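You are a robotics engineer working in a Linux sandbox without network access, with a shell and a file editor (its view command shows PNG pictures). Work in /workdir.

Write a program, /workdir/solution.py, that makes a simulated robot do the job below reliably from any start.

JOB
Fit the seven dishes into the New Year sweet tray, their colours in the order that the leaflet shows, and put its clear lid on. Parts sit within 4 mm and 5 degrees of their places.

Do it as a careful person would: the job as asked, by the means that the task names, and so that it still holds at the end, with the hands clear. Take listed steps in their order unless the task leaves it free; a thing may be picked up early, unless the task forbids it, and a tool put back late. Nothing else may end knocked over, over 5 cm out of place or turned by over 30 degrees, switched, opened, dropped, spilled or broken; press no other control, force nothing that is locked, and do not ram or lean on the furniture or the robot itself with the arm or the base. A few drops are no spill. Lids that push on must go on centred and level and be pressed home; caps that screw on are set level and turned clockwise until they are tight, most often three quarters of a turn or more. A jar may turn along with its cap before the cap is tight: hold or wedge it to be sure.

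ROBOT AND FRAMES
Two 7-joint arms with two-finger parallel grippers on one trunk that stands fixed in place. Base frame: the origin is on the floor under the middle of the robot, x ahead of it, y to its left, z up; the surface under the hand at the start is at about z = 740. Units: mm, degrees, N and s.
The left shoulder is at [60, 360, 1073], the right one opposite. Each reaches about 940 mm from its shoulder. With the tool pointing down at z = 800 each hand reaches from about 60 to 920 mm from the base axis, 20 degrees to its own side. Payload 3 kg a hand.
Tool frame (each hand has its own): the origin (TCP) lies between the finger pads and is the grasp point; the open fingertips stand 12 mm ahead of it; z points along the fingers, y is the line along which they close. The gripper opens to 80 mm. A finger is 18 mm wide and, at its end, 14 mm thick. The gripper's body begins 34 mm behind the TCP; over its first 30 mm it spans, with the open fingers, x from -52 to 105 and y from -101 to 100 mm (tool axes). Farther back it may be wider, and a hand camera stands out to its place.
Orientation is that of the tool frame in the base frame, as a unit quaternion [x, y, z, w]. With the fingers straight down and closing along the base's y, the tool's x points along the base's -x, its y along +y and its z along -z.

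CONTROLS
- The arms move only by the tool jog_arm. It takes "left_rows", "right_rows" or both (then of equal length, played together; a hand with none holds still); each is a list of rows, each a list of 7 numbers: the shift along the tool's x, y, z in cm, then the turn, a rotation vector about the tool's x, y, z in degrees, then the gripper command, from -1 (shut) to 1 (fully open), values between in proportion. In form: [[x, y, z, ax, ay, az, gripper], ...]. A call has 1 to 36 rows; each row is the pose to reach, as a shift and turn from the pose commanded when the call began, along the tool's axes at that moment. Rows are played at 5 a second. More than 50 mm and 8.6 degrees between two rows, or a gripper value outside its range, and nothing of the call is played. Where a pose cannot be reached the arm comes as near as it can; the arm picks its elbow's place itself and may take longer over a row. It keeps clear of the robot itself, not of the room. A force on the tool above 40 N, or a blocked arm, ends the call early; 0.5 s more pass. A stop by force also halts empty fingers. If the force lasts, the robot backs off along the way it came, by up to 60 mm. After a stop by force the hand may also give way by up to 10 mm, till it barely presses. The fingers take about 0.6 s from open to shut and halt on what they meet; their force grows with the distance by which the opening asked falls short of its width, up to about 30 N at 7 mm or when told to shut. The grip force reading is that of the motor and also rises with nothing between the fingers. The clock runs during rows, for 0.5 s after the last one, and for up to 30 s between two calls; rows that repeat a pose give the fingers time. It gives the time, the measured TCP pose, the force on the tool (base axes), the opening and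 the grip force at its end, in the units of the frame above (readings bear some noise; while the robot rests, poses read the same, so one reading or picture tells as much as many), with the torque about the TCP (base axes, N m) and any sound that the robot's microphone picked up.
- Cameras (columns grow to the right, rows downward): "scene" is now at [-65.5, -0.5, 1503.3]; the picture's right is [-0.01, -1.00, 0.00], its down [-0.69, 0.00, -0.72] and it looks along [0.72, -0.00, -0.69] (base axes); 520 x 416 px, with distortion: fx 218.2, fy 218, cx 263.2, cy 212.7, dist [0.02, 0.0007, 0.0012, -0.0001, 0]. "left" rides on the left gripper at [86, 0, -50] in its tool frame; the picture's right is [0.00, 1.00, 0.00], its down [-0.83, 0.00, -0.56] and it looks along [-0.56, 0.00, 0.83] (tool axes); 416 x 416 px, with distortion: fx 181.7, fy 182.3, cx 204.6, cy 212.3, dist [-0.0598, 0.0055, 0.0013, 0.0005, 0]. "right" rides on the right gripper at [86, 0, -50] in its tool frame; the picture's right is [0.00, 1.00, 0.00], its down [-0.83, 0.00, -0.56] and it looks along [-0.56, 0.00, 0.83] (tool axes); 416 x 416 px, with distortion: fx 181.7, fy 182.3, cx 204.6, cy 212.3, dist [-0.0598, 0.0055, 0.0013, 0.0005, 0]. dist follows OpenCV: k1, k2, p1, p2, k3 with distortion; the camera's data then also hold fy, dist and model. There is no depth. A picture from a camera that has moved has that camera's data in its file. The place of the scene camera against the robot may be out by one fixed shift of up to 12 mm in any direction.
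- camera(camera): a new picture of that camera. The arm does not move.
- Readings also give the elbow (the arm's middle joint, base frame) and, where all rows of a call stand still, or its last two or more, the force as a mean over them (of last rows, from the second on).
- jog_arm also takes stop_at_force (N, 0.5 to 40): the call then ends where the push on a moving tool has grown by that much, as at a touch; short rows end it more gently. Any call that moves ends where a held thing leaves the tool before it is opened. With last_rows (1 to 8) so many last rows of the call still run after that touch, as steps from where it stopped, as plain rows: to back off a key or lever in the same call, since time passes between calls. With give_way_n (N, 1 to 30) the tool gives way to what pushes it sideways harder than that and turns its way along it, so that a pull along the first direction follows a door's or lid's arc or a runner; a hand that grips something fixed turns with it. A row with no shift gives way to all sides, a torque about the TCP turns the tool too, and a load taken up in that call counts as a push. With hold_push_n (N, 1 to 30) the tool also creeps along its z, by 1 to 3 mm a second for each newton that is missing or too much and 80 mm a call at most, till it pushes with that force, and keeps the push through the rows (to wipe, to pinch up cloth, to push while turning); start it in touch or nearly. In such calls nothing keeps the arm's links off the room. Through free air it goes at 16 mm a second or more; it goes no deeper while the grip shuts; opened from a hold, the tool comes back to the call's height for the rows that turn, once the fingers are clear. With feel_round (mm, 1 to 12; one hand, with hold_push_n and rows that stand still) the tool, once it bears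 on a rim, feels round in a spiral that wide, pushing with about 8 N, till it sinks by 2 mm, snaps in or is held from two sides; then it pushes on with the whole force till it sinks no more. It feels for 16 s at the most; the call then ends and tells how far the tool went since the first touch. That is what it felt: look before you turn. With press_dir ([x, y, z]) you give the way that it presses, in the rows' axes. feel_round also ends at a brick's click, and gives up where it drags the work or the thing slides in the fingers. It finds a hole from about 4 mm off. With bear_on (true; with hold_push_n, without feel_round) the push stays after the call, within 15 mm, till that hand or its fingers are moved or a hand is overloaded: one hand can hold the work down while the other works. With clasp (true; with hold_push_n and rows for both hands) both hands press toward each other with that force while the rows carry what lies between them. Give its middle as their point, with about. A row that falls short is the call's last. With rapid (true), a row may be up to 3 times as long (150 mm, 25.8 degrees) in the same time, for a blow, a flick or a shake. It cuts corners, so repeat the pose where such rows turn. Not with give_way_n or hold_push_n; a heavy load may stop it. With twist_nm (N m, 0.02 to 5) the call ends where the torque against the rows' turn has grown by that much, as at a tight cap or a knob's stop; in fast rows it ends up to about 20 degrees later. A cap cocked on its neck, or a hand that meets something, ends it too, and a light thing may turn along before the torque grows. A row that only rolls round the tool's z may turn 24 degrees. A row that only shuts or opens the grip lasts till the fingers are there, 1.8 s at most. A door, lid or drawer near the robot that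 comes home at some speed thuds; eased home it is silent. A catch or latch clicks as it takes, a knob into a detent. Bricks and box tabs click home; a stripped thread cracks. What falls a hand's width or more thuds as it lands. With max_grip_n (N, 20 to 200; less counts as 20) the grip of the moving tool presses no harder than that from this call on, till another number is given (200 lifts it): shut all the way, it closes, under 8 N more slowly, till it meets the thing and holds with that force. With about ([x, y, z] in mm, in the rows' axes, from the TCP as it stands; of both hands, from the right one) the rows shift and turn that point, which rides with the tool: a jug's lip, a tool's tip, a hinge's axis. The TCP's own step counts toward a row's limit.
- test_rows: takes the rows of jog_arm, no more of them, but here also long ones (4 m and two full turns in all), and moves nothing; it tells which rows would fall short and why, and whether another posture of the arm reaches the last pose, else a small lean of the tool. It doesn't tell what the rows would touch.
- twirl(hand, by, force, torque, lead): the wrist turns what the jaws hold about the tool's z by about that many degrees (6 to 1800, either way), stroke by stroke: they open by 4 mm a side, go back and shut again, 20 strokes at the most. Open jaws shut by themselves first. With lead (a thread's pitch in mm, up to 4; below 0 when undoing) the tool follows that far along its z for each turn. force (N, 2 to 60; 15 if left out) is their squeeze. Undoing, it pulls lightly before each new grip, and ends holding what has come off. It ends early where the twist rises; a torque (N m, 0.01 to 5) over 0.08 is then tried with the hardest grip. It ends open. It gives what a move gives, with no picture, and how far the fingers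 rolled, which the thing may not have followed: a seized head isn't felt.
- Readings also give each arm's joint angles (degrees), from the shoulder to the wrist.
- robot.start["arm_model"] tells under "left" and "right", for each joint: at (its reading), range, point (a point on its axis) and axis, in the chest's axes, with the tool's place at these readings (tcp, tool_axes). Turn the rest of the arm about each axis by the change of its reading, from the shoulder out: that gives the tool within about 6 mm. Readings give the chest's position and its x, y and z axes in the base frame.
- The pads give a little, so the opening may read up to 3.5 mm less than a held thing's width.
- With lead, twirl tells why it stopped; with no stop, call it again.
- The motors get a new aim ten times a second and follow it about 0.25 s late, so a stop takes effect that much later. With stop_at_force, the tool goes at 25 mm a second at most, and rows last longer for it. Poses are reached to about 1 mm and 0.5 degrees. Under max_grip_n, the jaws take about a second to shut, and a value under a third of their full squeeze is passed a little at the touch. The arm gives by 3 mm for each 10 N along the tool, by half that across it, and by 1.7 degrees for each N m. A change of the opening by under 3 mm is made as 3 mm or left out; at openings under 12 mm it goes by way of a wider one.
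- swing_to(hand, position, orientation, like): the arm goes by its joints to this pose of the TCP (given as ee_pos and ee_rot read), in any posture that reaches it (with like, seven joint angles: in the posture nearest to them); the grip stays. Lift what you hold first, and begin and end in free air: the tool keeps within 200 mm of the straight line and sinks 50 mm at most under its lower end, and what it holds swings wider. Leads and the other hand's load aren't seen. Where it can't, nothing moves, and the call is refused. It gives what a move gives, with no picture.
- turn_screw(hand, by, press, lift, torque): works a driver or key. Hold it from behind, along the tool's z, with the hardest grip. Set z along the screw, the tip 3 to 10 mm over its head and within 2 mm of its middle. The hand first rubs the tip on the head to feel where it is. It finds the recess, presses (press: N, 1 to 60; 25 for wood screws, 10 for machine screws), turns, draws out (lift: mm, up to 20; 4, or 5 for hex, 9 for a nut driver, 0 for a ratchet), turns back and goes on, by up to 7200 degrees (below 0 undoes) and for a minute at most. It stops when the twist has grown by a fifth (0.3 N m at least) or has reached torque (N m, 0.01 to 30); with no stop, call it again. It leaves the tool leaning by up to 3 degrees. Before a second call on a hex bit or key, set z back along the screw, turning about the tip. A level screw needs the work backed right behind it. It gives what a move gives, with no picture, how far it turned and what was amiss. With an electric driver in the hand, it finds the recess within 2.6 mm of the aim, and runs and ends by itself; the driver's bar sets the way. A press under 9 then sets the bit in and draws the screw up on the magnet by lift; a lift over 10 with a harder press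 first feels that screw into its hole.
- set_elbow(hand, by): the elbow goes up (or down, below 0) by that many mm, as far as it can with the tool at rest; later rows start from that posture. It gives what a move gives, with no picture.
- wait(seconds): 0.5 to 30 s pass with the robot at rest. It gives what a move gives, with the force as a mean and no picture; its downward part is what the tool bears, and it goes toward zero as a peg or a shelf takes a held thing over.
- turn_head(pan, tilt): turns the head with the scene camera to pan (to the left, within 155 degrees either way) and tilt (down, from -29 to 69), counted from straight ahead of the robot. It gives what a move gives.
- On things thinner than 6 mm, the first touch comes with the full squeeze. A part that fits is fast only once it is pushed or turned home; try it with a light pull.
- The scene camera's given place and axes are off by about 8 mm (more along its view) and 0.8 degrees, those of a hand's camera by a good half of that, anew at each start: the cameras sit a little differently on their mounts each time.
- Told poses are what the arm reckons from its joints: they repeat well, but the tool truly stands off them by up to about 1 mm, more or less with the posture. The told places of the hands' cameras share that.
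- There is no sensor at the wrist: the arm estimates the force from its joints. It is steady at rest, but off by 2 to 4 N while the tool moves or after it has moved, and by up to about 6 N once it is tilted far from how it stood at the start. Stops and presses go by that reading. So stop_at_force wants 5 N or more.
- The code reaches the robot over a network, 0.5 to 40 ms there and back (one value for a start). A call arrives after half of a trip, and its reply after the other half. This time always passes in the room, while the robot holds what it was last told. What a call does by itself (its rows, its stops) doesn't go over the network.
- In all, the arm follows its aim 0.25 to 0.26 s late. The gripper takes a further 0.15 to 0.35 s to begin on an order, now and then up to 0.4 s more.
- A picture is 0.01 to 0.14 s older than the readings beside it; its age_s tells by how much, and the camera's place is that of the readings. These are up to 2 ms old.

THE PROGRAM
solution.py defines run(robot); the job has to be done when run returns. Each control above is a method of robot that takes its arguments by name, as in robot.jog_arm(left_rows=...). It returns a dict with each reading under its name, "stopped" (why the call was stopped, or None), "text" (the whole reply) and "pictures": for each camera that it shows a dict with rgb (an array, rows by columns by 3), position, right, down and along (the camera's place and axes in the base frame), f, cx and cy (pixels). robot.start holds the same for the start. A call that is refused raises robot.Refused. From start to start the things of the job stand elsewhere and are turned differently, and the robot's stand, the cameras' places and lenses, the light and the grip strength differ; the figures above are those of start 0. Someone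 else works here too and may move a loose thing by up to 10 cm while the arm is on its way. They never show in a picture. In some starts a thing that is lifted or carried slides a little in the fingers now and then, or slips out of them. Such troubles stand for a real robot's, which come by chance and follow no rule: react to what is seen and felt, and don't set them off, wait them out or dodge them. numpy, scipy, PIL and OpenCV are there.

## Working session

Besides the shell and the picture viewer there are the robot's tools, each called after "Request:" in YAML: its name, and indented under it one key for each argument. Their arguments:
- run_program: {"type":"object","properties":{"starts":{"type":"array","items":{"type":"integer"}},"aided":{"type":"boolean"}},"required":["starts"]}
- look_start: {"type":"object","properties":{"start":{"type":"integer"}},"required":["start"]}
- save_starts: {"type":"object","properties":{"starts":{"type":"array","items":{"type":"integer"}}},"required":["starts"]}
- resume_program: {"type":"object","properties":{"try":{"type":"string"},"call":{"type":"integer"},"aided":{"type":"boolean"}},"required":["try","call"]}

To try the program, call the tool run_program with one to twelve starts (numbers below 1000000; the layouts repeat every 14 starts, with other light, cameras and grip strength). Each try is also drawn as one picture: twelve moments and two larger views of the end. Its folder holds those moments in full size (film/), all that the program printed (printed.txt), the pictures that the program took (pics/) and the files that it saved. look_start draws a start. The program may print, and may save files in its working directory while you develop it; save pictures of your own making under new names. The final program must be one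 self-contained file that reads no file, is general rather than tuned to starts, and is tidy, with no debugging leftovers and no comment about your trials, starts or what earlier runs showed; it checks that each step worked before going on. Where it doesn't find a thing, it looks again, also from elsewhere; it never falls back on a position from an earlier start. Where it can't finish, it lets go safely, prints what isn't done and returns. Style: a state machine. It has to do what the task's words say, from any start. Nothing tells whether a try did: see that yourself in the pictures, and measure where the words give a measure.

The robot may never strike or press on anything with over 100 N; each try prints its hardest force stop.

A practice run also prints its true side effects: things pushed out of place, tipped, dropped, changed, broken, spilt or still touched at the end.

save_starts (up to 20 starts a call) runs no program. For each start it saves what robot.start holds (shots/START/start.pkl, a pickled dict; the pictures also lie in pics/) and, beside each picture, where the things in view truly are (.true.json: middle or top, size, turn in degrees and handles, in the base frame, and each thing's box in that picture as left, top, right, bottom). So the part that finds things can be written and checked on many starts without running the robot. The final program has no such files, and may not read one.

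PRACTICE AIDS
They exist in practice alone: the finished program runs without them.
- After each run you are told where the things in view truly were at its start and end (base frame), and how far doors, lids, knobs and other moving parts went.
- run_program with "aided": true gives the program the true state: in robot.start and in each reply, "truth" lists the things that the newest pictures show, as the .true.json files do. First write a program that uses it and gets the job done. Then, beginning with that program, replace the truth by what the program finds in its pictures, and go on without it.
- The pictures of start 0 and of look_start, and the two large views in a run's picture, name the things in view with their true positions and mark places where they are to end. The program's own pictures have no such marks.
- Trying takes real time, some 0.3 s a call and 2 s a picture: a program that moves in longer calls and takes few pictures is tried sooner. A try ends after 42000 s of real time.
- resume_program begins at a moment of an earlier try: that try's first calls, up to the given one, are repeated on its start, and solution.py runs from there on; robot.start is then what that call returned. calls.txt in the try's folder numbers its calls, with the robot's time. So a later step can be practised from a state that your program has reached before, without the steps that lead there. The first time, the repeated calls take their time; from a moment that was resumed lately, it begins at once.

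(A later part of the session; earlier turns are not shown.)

Request:
run_program:
  starts: [0]

```text
start 0: the program ran to its end; ended at 22 s after 25 calls; force stops 0; side effects: none; picture: runs/003_start0/film.png
truly, at the start (base frame, mm): lacquer sweet tray middle [785.0, -29.0, 751.0], turned -92.0 degrees; melon seed dish middle [666.0, 147.0, 756.0], turned -104.0 degrees; candied ginger dish middle [899.0, 265.0, 756.0], turned 88.0 degrees; sweet potato dish middle [593.0, -174.0, 756.0], turned -159.0 degrees; candied kumquat dish middle [808.0, 147.0, 756.0], turned -89.0 degrees; winter melon dish middle [784.0, 314.0, 756.0], turned 117.0 degrees; candied coconut dish middle [605.0, -40.0, 756.0], turned 22.0 degrees; tamarind dish middle [604.0, -345.0, 756.0], turned -65.0 degrees; clear tray lid middle [820.0, -381.0, 773.0], turned -110.0 degrees
truly, at the end (base frame, mm): lacquer sweet tray middle [785.0, -29.0, 751.0], turned -92.0 degrees; melon seed dish middle [666.0, 147.0, 756.0], turned -104.0 degrees; candied ginger dish middle [899.0, 265.0, 756.0], turned 88.0 degrees; sweet potato dish middle [593.0, -174.0, 756.0], turned -159.0 degrees; candied kumquat dish middle [808.0, 147.0, 756.0], turned -89.0 degrees; winter melon dish middle [784.0, 314.0, 756.0], turned 117.0 degrees; candied coconut dish middle [605.0, -40.0, 756.0], turned 22.0 degrees; tamarind dish middle [604.0, -345.0, 756.0], turned -65.0 degrees; clear tray lid middle [820.0, -381.0, 773.0], turned -110.0 degrees
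.7, 1051.9]
left_ee_rot: [0.001, 1.0, 0.0, 0.0]
left_ft_force: [-0.4, 0.3, -0.2]
left_moment: [-0.06, 0.04, 0.02]
left_width: 80.0
left_gripper_force: 0.0
left_joint angles: [12.7, -6.5, 5.0, 129.1, 0.7, 57.4, 17.3]
left_elbow: [102.8, 343.1, 1396.0]
right_ee_pos: [600.1, -400.1, 1050.2]
right_ee_rot: [0.0, 1.0, 0.0, 0.0]
right_ft_force: [-1.1, 0.8, 0.5]
right_moment: [-0.25, -0.27, 0.23]
right_width: 80.0
right_gripper_force: 0.1
right_joint angles: [-2.2, 0.2, -2.0, 121.5, 0.0, 58.3, -4.2]
right_elbow: [143.0, -366.1, 1389.0]
right joints allow a turn about the tool's z of: [120.0, -200.0]
chest position: [0.1, -0.1, 1073.1]
chest axes: [[1.0, -0.0001, 0.0], [0.0001, 1.0, 0.0001], [0.0, -0.0001, 1.0]]
head pan, tilt: [-0.3, 43.7]
left go [ 880    0 1000] err [-35.5  21.7   5.8] [0.07 1.94 0.25] F [-1.4, 1.9, 0.2] w 80.0 0.1 J [24.0, 66.2, 2.9, 28.1, -11.0, 69.6, 27.4] None []
left go [930   0 950] err [-84.6  22.1  53.2] [0.07 1.94 0.25] F [-0.6, -0.2, 0.6] w 80.0 0.1 J [24.0, 66.6, 2.8, 27.9, -10.9, 69.3, 27.3] None []
left go [850 -30 900] err [-86.4  21.9  55.8] [0.11 2.06 0.23] F [1.4, -0.6, -0.1] w 80.0 0.1 J [24.9, 66.0, 7.8, 30.6, -6.2, 85.5, 29.0] None []
left go [830 -30 830] err [-89.   22.2  56.1] [0.11 2.06 0.23] F [1.0, -0.2, 0.3] w 80.0 0.0 J [23.6, 56.8, 8.1, 57.8, -6.3, 67.8, 30.8] None []
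left go [700 147 860] err [-88.   22.7  61.4] [0.   2.06 0.23] F [0.7, -1.1, 0.9] w 80.0 0.0 J [11.0, 18.1, 8.1, 117.8, -2.6, 46.3, 20.8] None []
left go [700 147 810] err [-89.5  22.2  61.1] [0.11 2.18 0.11] F [-0.7, -1.1, 2.0] w 80.0 0.0 J [11.5, 23.2, 7.6, 118.7, -3.7, 40.4, 21.5] None []
left go [666 147 800] err [-90.3  21.7  62.6] [-0.01  1.85  0.26] F [1.4, -0.8, 0.4] w 80.0 0.0 J [22.2, 19.7, -1.9, 126.1, 2.1, 36.1, 79.0] None []
left go [ 700  300 1000] err [-83.1  22.8  61. ] [-0.11  2.06  0.23] F [0.6, -2.4, 1.1] w 80.0 0.1 J [7.1, 3.4, -3.5, 115.4, 0.5, 63.2, 3.6] None []
taken
right go [ 640 -345  820] err [ 0.4  0.2 -0.2] [0. 0. 0.] F [-0.9, -1.3, 1.1] w 80.0 0.0 J [1.4, 28.3, 0.1, 120.4, -0.1, 31.3, 1.7] None []
right go [ 700 -345  900] err [ 0.2 -0.1  0.5] [0. 0. 0.] F [-0.8, 0.6, 0.8] w 80.0 0.1 J [1.3, 27.5, 0.1, 106.5, -0.1, 45.9, 1.4] None []
right go [ 830 -381  880] err [0.4 0.6 0.6] [ 0.    0.   -0.11] F [-1.5, 1.5, 0.2] w 80.0 0.0 J [-1.3, 54.0, -0.3, 63.6, 0.3, 62.4, -1.6] None []
right go [ 760 -381  860] err [-0.5  0.3  0.2] [ 0.   -0.11 -0.11] F [-0.2, 1.2, 0.2] w 80.0 0.0 J [-1.4, 40.7, -0.4, 90.5, 0.3, 48.7, -1.8] None []
```

```bash
cd /workdir; ls runs/003_start0 runs/003_start0/pics; cat runs/003_start0/calls.txt | cut -c1-200 | head -8; cat > dev/mont.py <<'E'
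import sys,cv2,glob,numpy as np
def mont(ims,cols,out,scale=1):
    h=max(i.shape[0] for i in ims); w=max(i.shape[1] for i in ims)
    ims=[cv2.copyMakeBorder(i,0,h-i.shape[0],0,w-i.shape[1],cv2.BORDER_CONSTANT) for i in ims]
    while len(ims)%cols: ims.append(ims[0]*0)
    m=np.vstack([np.hstack(ims[i:i+cols]) for i in range(0,len(ims),cols)])
    if scale!=1: m=cv2.resize(m,None,fx=scale,fy=scale,interpolation=cv2.INTER_CUBIC if scale>1 else cv2.INTER_AREA)
    cv2.imwrite(out,m)
if __name__=='__main__':
    ims=[]
    for f in sys.argv[3:]:
        i=cv2.imread(f); cv2.putText(i,f.split('/')[-1][:-4],(3,12),0,0.4,(0,255,255),1); ims.append(i)
    mont(ims,int(sys.argv[1]),'/workdir/m.png',float(sys.argv[2]))
E
python3 dev/mont.py 4 1 $(ls runs/003_start0/pics/*.png | grep -v 000_)
```

```text
runs/003_start0:
calls.txt
film
film.png
log.pkl
pics
printed.txt
solution.py

runs/003_start0/pics:
000_left.json
000_left.png
000_right.json
000_right.png
000_scene.json
000_scene.png
003_left.json
003_left.png
005_left.json
005_left.png
008_left.json
008_left.png
010_left.json
010_left.png
012_left.json
012_left.png
015_left.json
015_left.png
017_left.json
017_left.png
020_left.json
020_left.png
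022_right.json
022_right.png
024_right.json
024_right.png
026_right.json
026_right.png
029_right.json
029_right.png
1 1.6 s jog_arm
2 4.3 s jog_arm
3 4.3 s camera
4 5.0 s jog_arm
5 5.0 s camera
6 6.3 s jog_arm
7 6.3 s camera
8 7.5 s jog_arm
```

View /workdir/m.png

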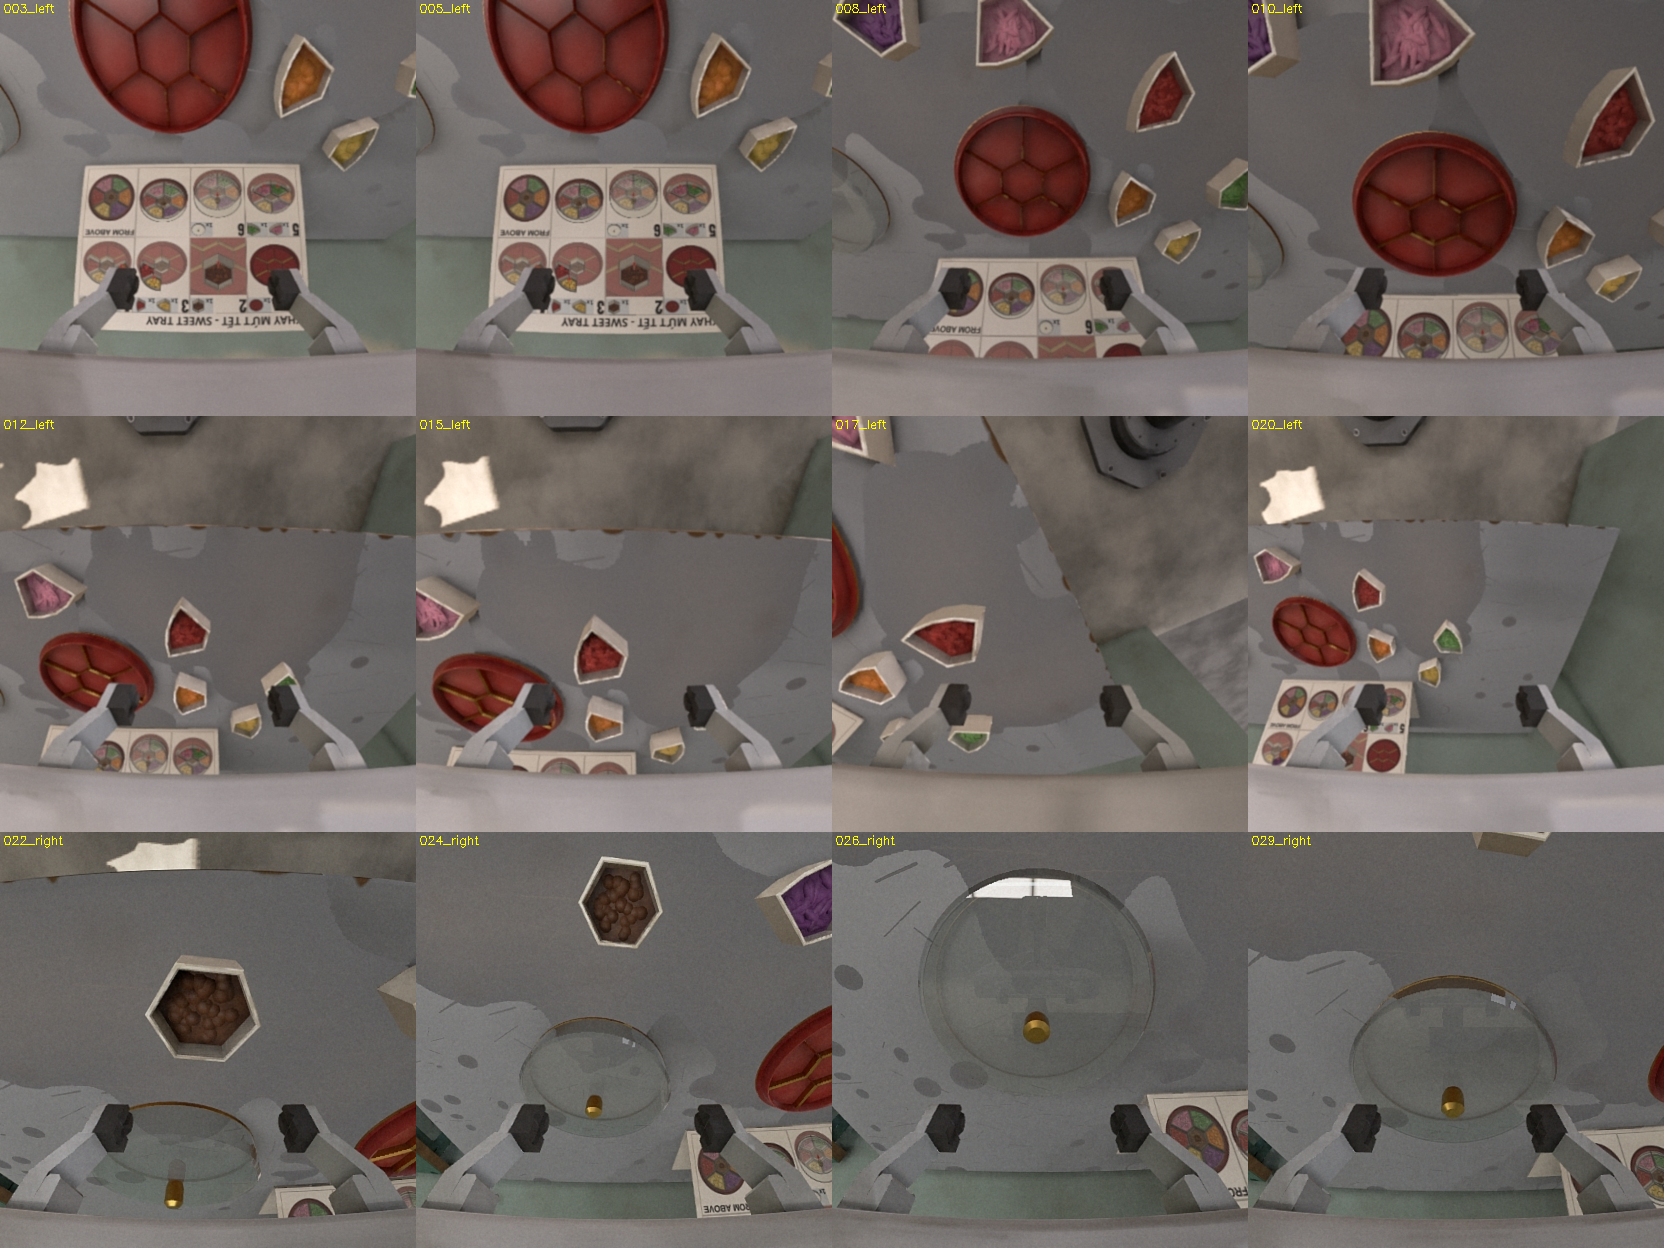

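```bash
cd /workdir; python3 -c "
import cv2
i=cv2.imread('runs/003_start0/pics/003_left.png')[155:340,65:320][::-1,::-1]
cv2.imwrite('m.png',cv2.resize(i,None,fx=5,fy=5,interpolation=cv2.INTER_LANCZOS4))"; cat runs/003_start0/pics/003_left.json; tail -30 runs/003_start0/printed.txt | head -20
```

```text
{"position": [746.4, 20.5, 1026.4], "right": [-0.003, 1.0, 0.0028], "down": [0.6137, -0.0003, 0.7896], "along": [0.7896, 0.0041, -0.6137], "f": 181.7, "cx": 204.6, "cy": 212.3, "fy": 182.3, "dist": [-0.0598, 0.0055, 0.0013, 0.0005, 0], "model": "radial", "age_s": 0.018}left_moment: [-0.06, 0.04, 0.02]
left_width: 80.0
left_gripper_force: 0.0
left_joint angles: [12.7, -6.5, 5.0, 129.1, 0.7, 57.4, 17.3]
left_elbow: [102.8, 343.1, 1396.0]
right_ee_pos: [600.1, -400.1, 1050.2]
right_ee_rot: [0.0, 1.0, 0.0, 0.0]
right_ft_force: [-1.1, 0.8, 0.5]
right_moment: [-0.25, -0.27, 0.23]
right_width: 80.0
right_gripper_force: 0.1
right_joint angles: [-2.2, 0.2, -2.0, 121.5, 0.0, 58.3, -4.2]
right_elbow: [143.0, -366.1, 1389.0]
right joints allow a turn about the tool's z of: [120.0, -200.0]
chest position: [0.1, -0.1, 1073.1]
chest axes: [[1.0, -0.0001, 0.0], [0.0001, 1.0, 0.0001], [0.0, -0.0001, 1.0]]
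head pan, tilt: [-0.3, 43.7]
left go [ 880    0 1000] err [-35.5  21.7   5.8] [0.07 1.94 0.25] F [-1.4, 1.9, 0.2] w 80.0 0.1 J [24.0, 66.2, 2.9, 28.1, -11.0, 69.6, 27.4] None []
left go [930   0 950] err [-84.6  22.1  53.2] [0.07 1.94 0.25] F [-0.6, -0.2, 0.6] w 80.0 0.1 J [24.0, 66.6, 2.8, 27.9, -10.9, 69.3, 27.3] None []
left go [850 -30 900] err [-86.4  21.9  55.8] [0.11 2.06 0.23] F [1.4, -0.6, -0.1] w 80.0 0.1 J [24.9, 66.0, 7.8, 30.6, -6.2, 85.5, 29.0] None []
```

View /workdir/m.png

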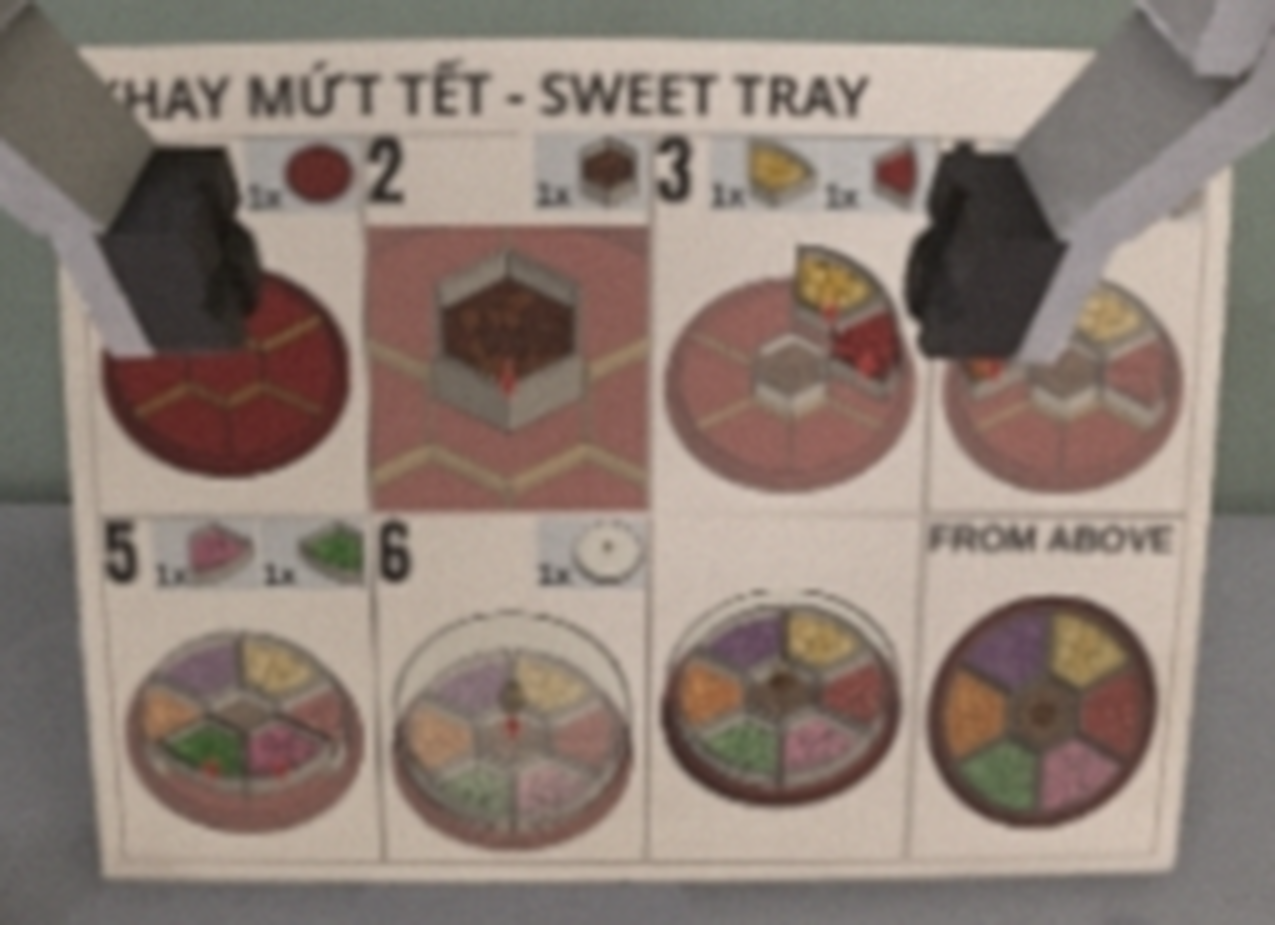

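View /workdir/runs/003_start0/film.png

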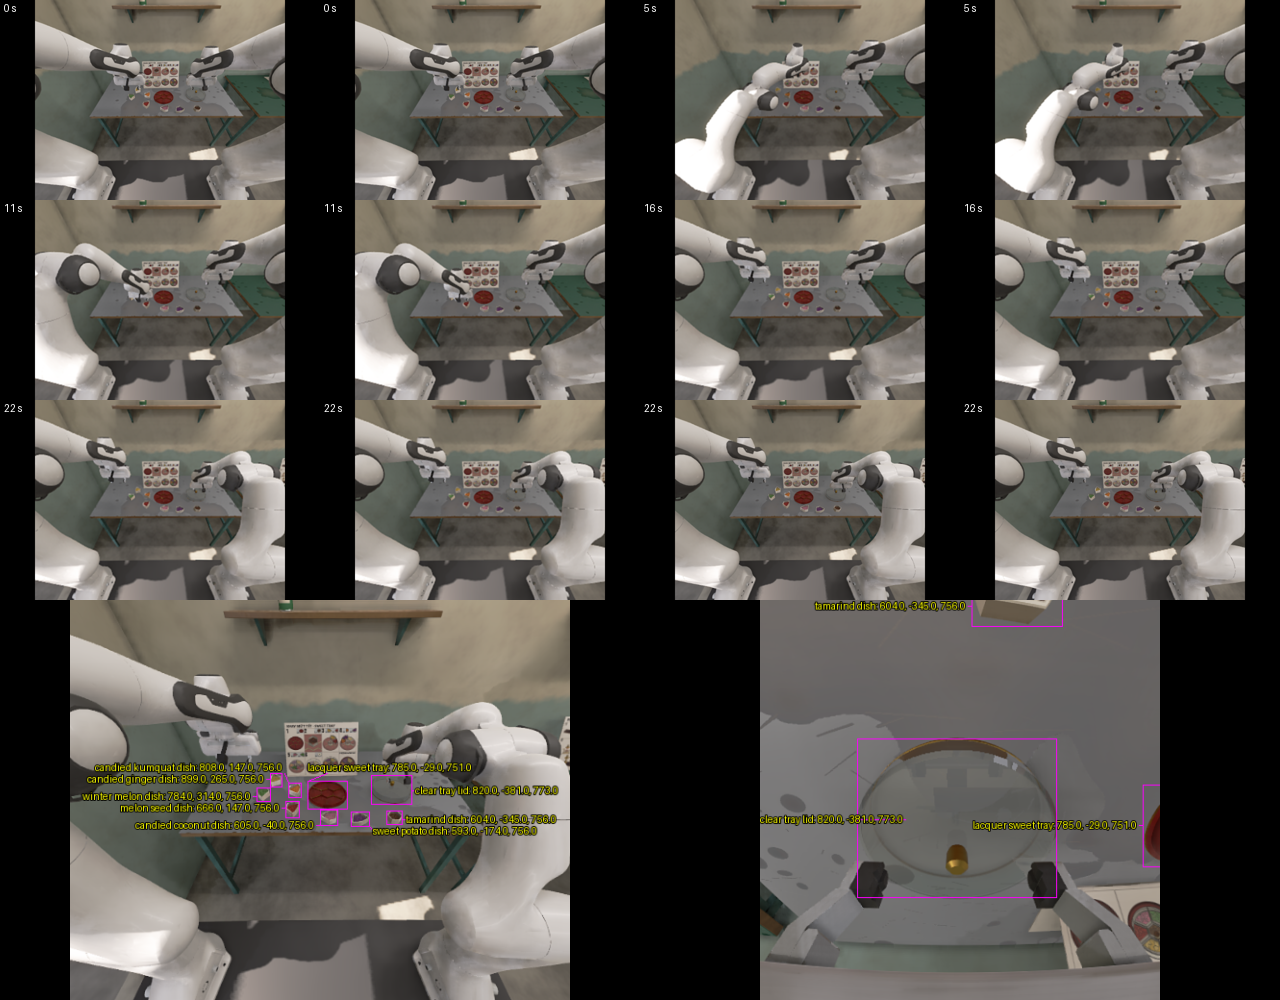

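```bash
cd /workdir
cat > dev/base.py <<'E'
import numpy as np, cv2, pickle, time
from scipy.spatial.transform import Rotation as Rot

def Rz(a): return Rot.from_euler('z',a,degrees=True).as_matrix()
def Ry(a): return Rot.from_euler('y',a,degrees=True).as_matrix()
def Rx(a): return Rot.from_euler('x',a,degrees=True).as_matrix()
DOWN=np.diag([-1.,1,-1])
def ori(yaw=0,pitch=0):
    "pitch>0: fingers point along the yaw direction (camera side goes down)"
    return Rz(yaw)@Ry(-pitch)@DOWN
def reach(side,p,R):
    sh=np.array([60,360 if side=='left' else -360,1073.]); u=R[:,2]
    d=np.array(p)-207*u-sh; h=d@u
    return 719.3-np.hypot(np.sqrt(d@d-h*h)-88,h)

class Arm:
    def __init__(s,robot,side):
        s.r=robot; s.side=side; s.last=robot.start
        s.p,s.R=s.meas(); s.g=s.last[side+'_width']/40-1
        x=-s.R[:,0]; s.yaw=np.degrees(np.arctan2(x[1],x[0])); s.pitch=0
    def meas(s):
        return np.array(s.last[s.side+'_ee_pos'],float),Rot.from_quat(s.last[s.side+'_ee_rot']).as_matrix()
    def go(s,p,yaw=None,pitch=None,g=None,step=40,astep=7,hold=1,**kw):
        yaw=s.yaw if yaw is None else yaw; pitch=s.pitch if pitch is None else pitch
        g=s.g if g is None else g; p=np.array(p,float)
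        n=int(max(1,np.ceil(np.linalg.norm(p-s.p)/step),np.ceil(np.hypot(yaw-s.yaw,pitch-s.pitch)/astep)))
        if n>34 or abs(yaw-s.yaw)>170:
            s.go((p+s.p)/2,(yaw+s.yaw)/2,(pitch+s.pitch)/2,g,step,astep,0,**kw)
            return s.go(p,yaw,pitch,g,step,astep,hold,**kw)
        rows=[]
        for k in range(1,n+1):
            f=k/n; R=ori(s.yaw+f*(yaw-s.yaw),s.pitch+f*(pitch-s.pitch))
            rows.append([*(s.R.T@(p-s.p)*f/10),*Rot.from_matrix(s.R.T@R).as_rotvec(degrees=True),g])
        rows+= [rows[-1]]*hold
        s.last=s.r.jog_arm(**{s.side+'_rows':[[float(x) for x in r] for r in rows]},**kw)
        s.p,s.R,s.g,s.yaw,s.pitch=p,R,g,yaw,pitch
        mp,mR=s.meas(); ae=Rot.from_matrix(mR@R.T).as_rotvec(degrees=True)
        print(s.side[0],np.round(p,1),round(yaw,1),round(pitch,1),'m%.0f'%reach(s.side,p,R),'err',np.round(mp-s.p,1),np.round(ae,1),'F',s.last[s.side+'_ft_force'],'w',s.last[s.side+'_width'],s.last[s.side+'_gripper_force'],'J',np.round(s.last[s.side+'_joint angles']).astype(int),s.last['stopped'] or '')
        if s.last['stopped'] or np.linalg.norm(mp-s.p)>2.5 or np.linalg.norm(ae)>1: s.p,s.R=mp,mR
        return s.last
LOG=[]
def shot(robot,cam,tag):
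    r=robot.camera(camera=cam)
    LOG.append((tag,cam,r))
    pickle.dump(LOG,open('log.pkl','wb'))
    return r
E
cat > dev/e2.py <<'E'
def run(robot):
    L=Arm(robot,'left'); R=Arm(robot,'right')
    L.go([500,420,1050])
    R.go([600,-300,950])
    def v(tag,p,yaw,pitch,g=None):
        R.go(p,yaw,pitch,g); shot(robot,'right',tag)
    v('fing',[600,-300,950],0,0,-1)
    v('fing',[600,-300,950],0,0,-0.5)
    v('fing',[600,-300,950],0,0,1)
    # hex
    v('hex',[690,-345,810],0,0)
    v('hex',[620,-345,810],0,0)
    v('hex',[604,-320,810],90,0)
    v('hex',[604,-345,810],90,-30)
    # purple
    R.go([600,-250,850],90,0)
    v('pur',[593,-174,810],90,-30)
    v('pur',[593,-160,810],90,0)
    v('pur',[593,-174,810],180,-30)
    v('pur',[570,-174,810],180,0)
    v('pink',[605,-40,810],180,-30)
    v('pink',[590,-40,810],180,0)
    v('tray',[785,-29,850],200,-30)
    v('tray',[770,-29,810],200,-30)
    v('tray',[720,-50,800],200,-10)
    v('tray',[740,-60,820],120,-10)
    v('tray',[760,-60,820],60,0)
    v('tray',[770,-40,810],20,0)
    v('tray',[690,-60,810],20,0)
    R.go([700,-200,880],20,0)
    v('lid',[840,-381,850],0,0)
    v('lid',[790,-381,840],0,0)
    v('lid',[720,-381,815],0,15)
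    R.go([760,-381,860],0,0)
    v('lid',[820,-350,840],90,0)
    v('lid',[820,-381,850],180,-30)
E
cat dev/base.py dev/e2.py > solution.py
```

```text
(no output)
```

Request:
run_program:
  starts: [0]

```text
start 0: the program ran to its end; ended at 58 s after 55 calls; force stops 0; side effects: none; picture: runs/004_start0/film.png
truly, at the start (base frame, mm): lacquer sweet tray middle [785.0, -29.0, 751.0], turned -92.0 degrees; melon seed dish middle [666.0, 147.0, 756.0], turned -104.0 degrees; candied ginger dish middle [899.0, 265.0, 756.0], turned 88.0 degrees; sweet potato dish middle [593.0, -174.0, 756.0], turned -159.0 degrees; candied kumquat dish middle [808.0, 147.0, 756.0], turned -89.0 degrees; winter melon dish middle [784.0, 314.0, 756.0], turned 117.0 degrees; candied coconut dish middle [605.0, -40.0, 756.0], turned 22.0 degrees; tamarind dish middle [604.0, -345.0, 756.0], turned -65.0 degrees; clear tray lid middle [820.0, -381.0, 773.0], turned -110.0 degrees
truly, at the end (base frame, mm): lacquer sweet tray middle [785.0, -29.0, 751.0], turned -92.0 degrees; melon seed dish middle [666.0, 147.0, 756.0], turned -104.0 degrees; candied ginger dish middle [899.0, 265.0, 756.0], turned 88.0 degrees; sweet potato dish middle [593.0, -174.0, 756.0], turned -159.0 degrees; candied kumquat dish middle [808.0, 147.0, 756.0], turned -89.0 degrees; winter melon dish middle [784.0, 314.0, 756.0], turned 117.0 degrees; candied coconut dish middle [605.0, -40.0, 756.0], turned 22.0 degrees; tamarind dish middle [604.0, -345.0, 756.0], turned -65.0 degrees; clear tray lid middle [820.0, -381.0, 773.0], turned -110.0 degrees; leaflet middle [1052.0, -1.0, 873.0], turned -89.0 degrees
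  57 -36] 
r [ 593. -160.  810.] 90 0 m235 err [0.3 0.1 0.5] [-0.2 -0.1  0.2] F [-0.9, 0.1, 0.8] w 80.0 0.0 J [ -1  30  20 122 -20  31 -55] 
r [ 593. -174.  810.] 180 -30 m310 err [0.2 0.1 0.2] [-0.1 -0.2  0.2] F [0.2, 0.9, 1.7] w 80.0 0.1 J [  10   29    4  124 -105    8  -65] 
r [ 570. -174.  810.] 180 0 m261 err [ 0.5 -0.3 -0.1] [ 0.2 -0.   0.2] F [0.2, -0.3, 0.9] w 80.0 0.1 J [ -16   31   33  126  -33   31 -138] 
r [605. -40. 810.] 180 -30 m240 err [ 0.1  0.5 -0.1] [-0.  -0.   0.1] F [-0.7, 0.7, 1.2] w 80.0 0.0 J [ 23  35   4 115 -79  16 -79] 
r [590. -40. 810.] 180 0 m185 err [-0.4  0.6  0.3] [-0.1  0.2 -0.1] F [-0.3, 0.9, 2.6] w 80.0 0.1 J [   0   40   32  110  -32   40 -128] 
r [785. -29. 850.] 200 -30 m96 err [-0.8  0.  -0.6] [-0.  -0.   0.1] F [-0.1, 0.9, 1.0] w 80.0 0.1 J [   4   54   24   83  -50   21 -143] 
r [770. -29. 810.] 200 -30 m102 err [0.1 0.4 0.2] [-0.1 -0.   0. ] F [-0.6, 0.6, 2.2] w 80.0 0.1 J [   6   56   20   84  -54   16 -138] 
r [720. -50. 800.] 200 -10 m107 err [-0.4  0.2 -0.2] [ 0.1 -0.2  0.1] F [0.1, 1.7, 0.4] w 80.0 0.0 J [  -1   54   31   88  -41   38 -152] 
r [740. -60. 820.] 120 -10 m65 err [-0.2 -0.2 -0.2] [-0.2  0.2  0. ] F [-0.9, 1.7, 0.4] w 80.0 0.0 J [ 15  54  15  75 -27  54 -80] 
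r [760. -60. 820.] 60 0 m44 err [0.3 0.8 0.2] [-0.1 -0.1  0. ] F [-1.0, -0.8, -0.2] w 80.0 0.1 J [ 17  58  10  67 -10  56 -32] 
r [770. -40. 810.] 20 0 m26 err [-0.5  0.6  0. ] [0.1 0.1 0. ] F [0.2, 0.6, 1.7] w 80.0 0.1 J [22 63  4 58 -4 59  6] 
r [690. -60. 810.] 20 0 m107 err [0.2 0.2 0.3] [0.2 0.  0.1] F [-0.3, 0.8, 1.5] w 80.0 0.2 J [22 46  4 90 -4 44  7] 
r [ 700. -200.  880.] 20 0 m147 err [-0.2  0.2  0. ] [0.1 0.1 0.1] F [-0.6, 1.1, 0.3] w 80.0 0.1 J [ 11  32   3 102  -2  46  -5] 
r [ 840. -381.  850.] 0 0 m27 err [0.5 0.1 0. ] [-0.2  0.  -0.1] F [-1.3, 0.5, 0.4] w 80.0 0.0 J [ 0 60 -2 58  2 62 -2] 
r [ 790. -381.  840.] 0 0 m76 err [0.  0.9 0.2] [-0.1  0.   0.1] F [0.6, -0.7, -0.6] w 80.0 0.1 J [ 0 48 -2 80  2 51 -3] 
r [ 720. -381.  815.] 0 15 m191 err [ 0.4 -0.1  0.5] [-0.2 -0.3  0.1] F [-0.2, 0.5, 0.9] w 80.0 0.0 J [  0  36  -1 113   4  16  -5] 
r [ 760. -381.  860.] 0 0 m107 err [-0.1  0.2 -0.3] [0.  0.  0.1] F [0.0, -0.7, 0.6] w 80.0 0.1 J [ 0 41 -3 90  2 49 -3] 
r [ 820. -350.  840.] 90 0 m47 err [0.5 0.6 0.7] [-0.2 -0.2  0.2] F [-1.6, 0.1, -0.1] w 80.0 0.0 J [ -8  56  13  68 -13  57 -83] 
r [ 820. -381.  850.] 180 -30 m132 err [1.  0.  0.3] [-0.1 -0.   0.1] F [-0.4, 1.1, 2.9] w 80.0 0.1 J [ -23   48   21   94  -46   13 -150]
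```

```bash
cd /workdir; python3 dev/mont.py 4 1 $(ls runs/004_start0/pics/*.png | grep -v 000_ | tail -n +2 | head -12); cp m.png m1.png;  python3 dev/mont.py 4 1 $(ls runs/004_start0/pics/*.png | grep -v 000_ | tail -n 12)
```

```text
(no output)
```

View /workdir/m1.png

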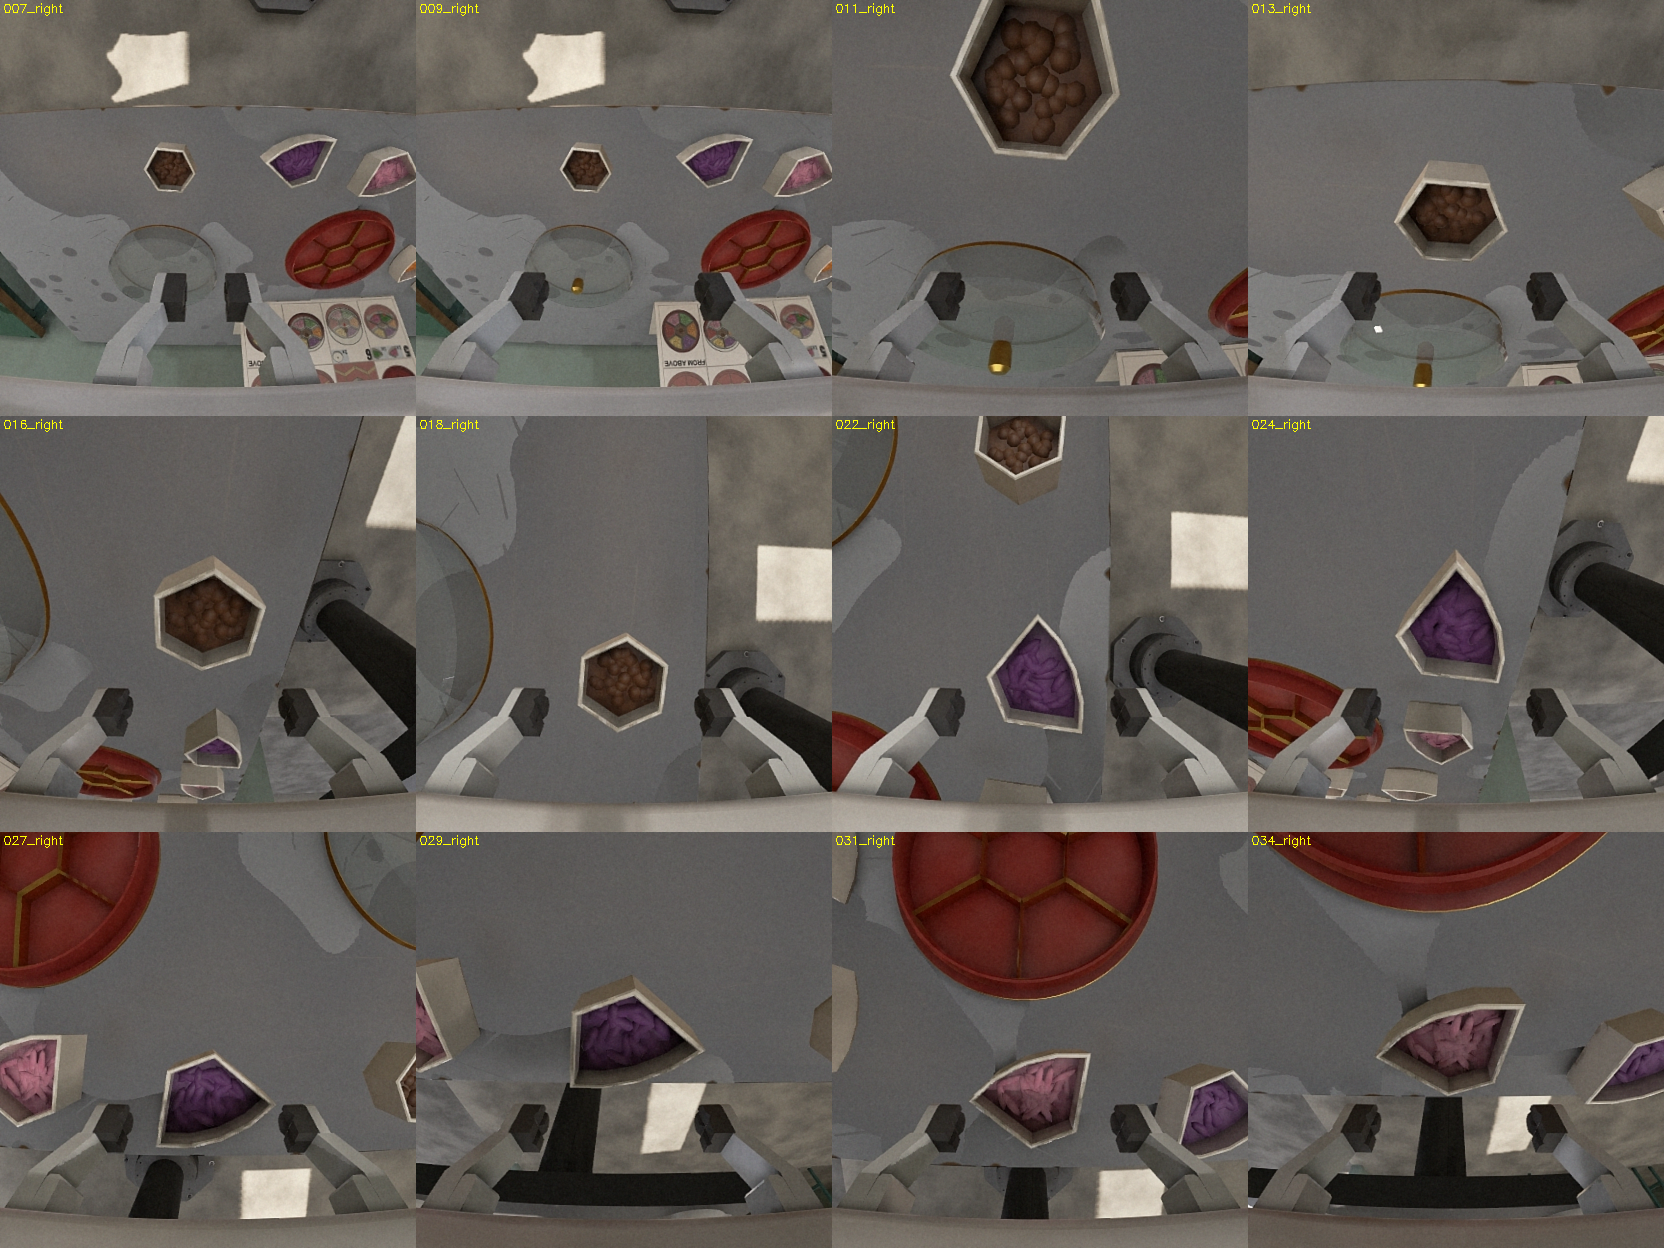

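View /workdir/m.png

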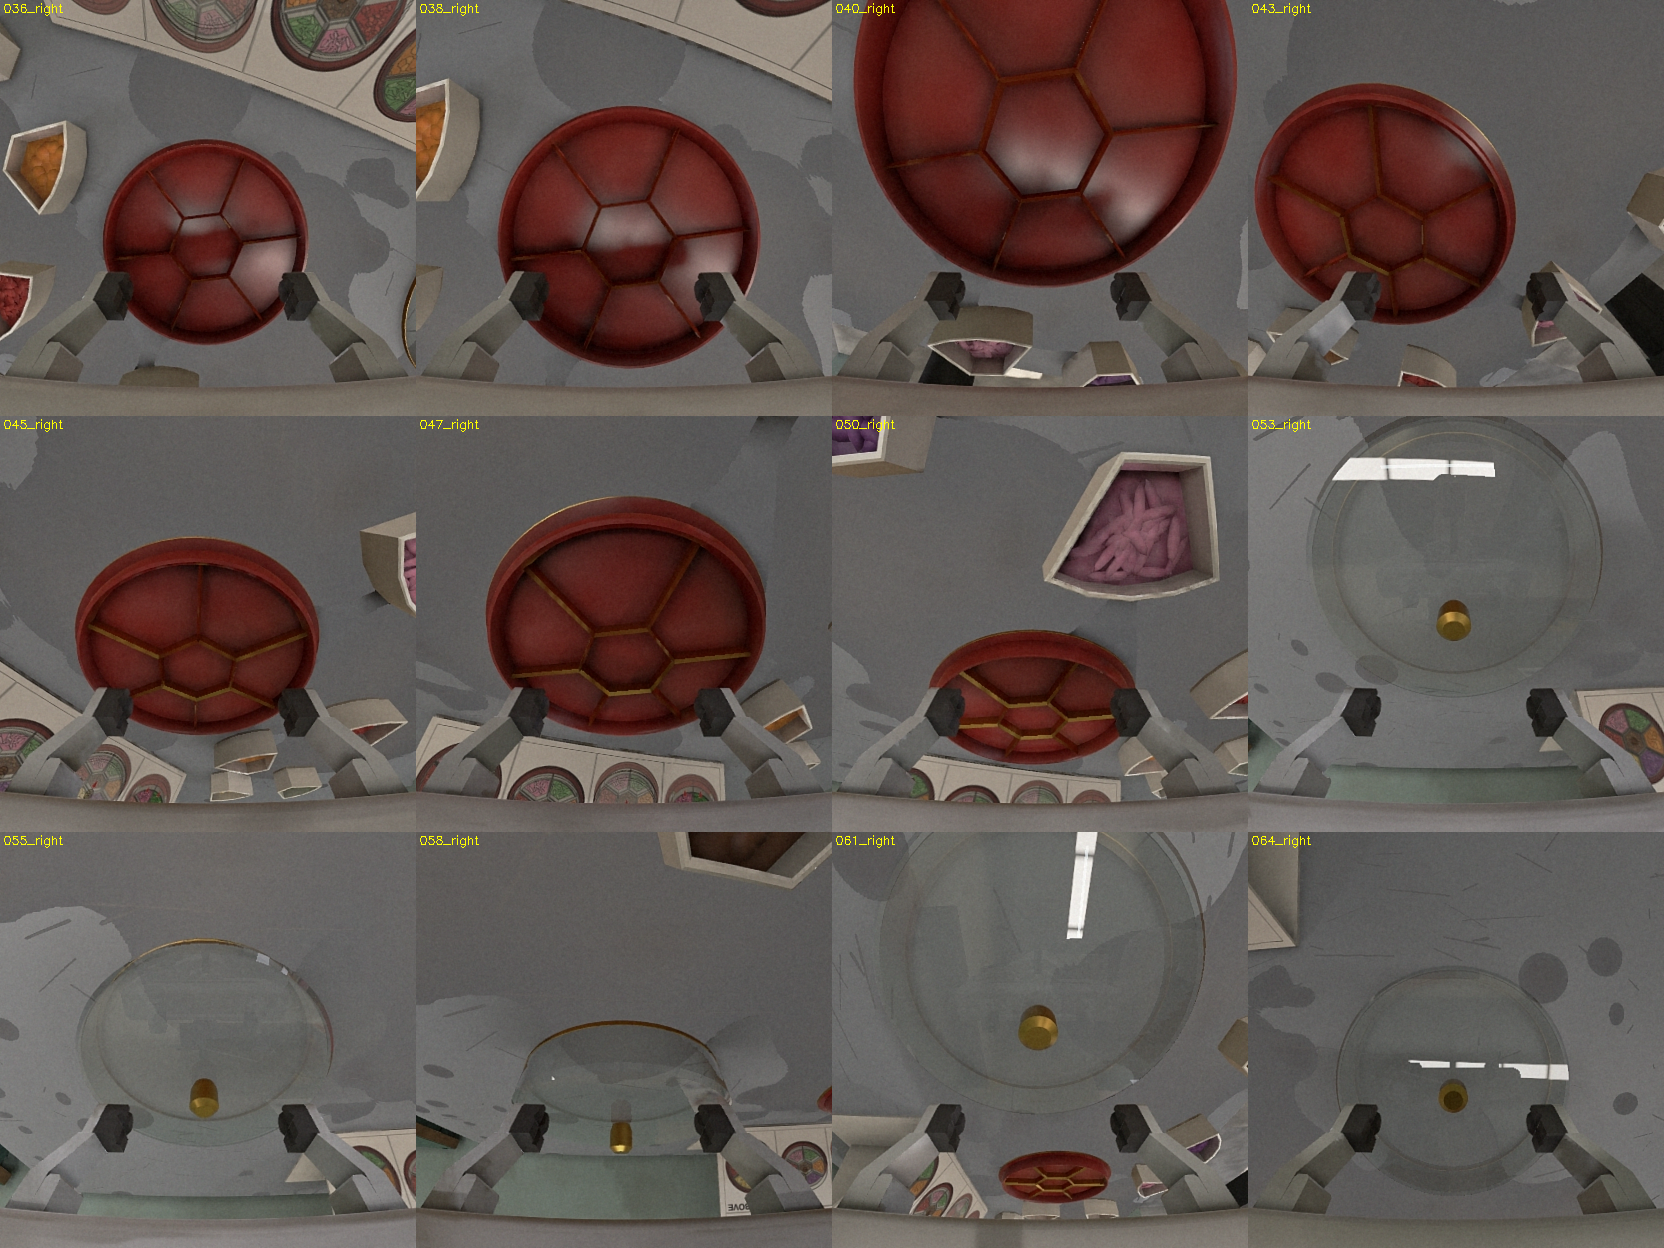

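```bash
cd /workdir; cat > dev/crop.py <<'E'
import sys,cv2,numpy as np
sys.path.insert(0,'/workdir/dev')
from mont import mont
# usage: cols file x0 y0 x1 y1 scale ...
a=sys.argv[2:]; ims=[]
for i in range(0,len(a),6):
    im=cv2.imread(a[i]); x0,y0,x1,y1=map(int,a[i+1:i+5]); s=float(a[i+5])
    c=cv2.resize(im[y0:y1,x0:x1],None,fx=s,fy=s,interpolation=cv2.INTER_CUBIC)
    c=(255*(c/255.)**0.7).astype(np.uint8)
    ims.append(c)
mont(ims,int(sys.argv[1]),'/workdir/m.png')
E
P=runs/004_start0/pics; python3 dev/crop.py 2 $P/047_right.png 60 70 260 220 4 $P/050_right.png 200 25 400 195 4 $P/040_right.png 216 60 416 260 4 $P/050_right.png 90 200 310 360 3.6
```

```text
(no output)
```

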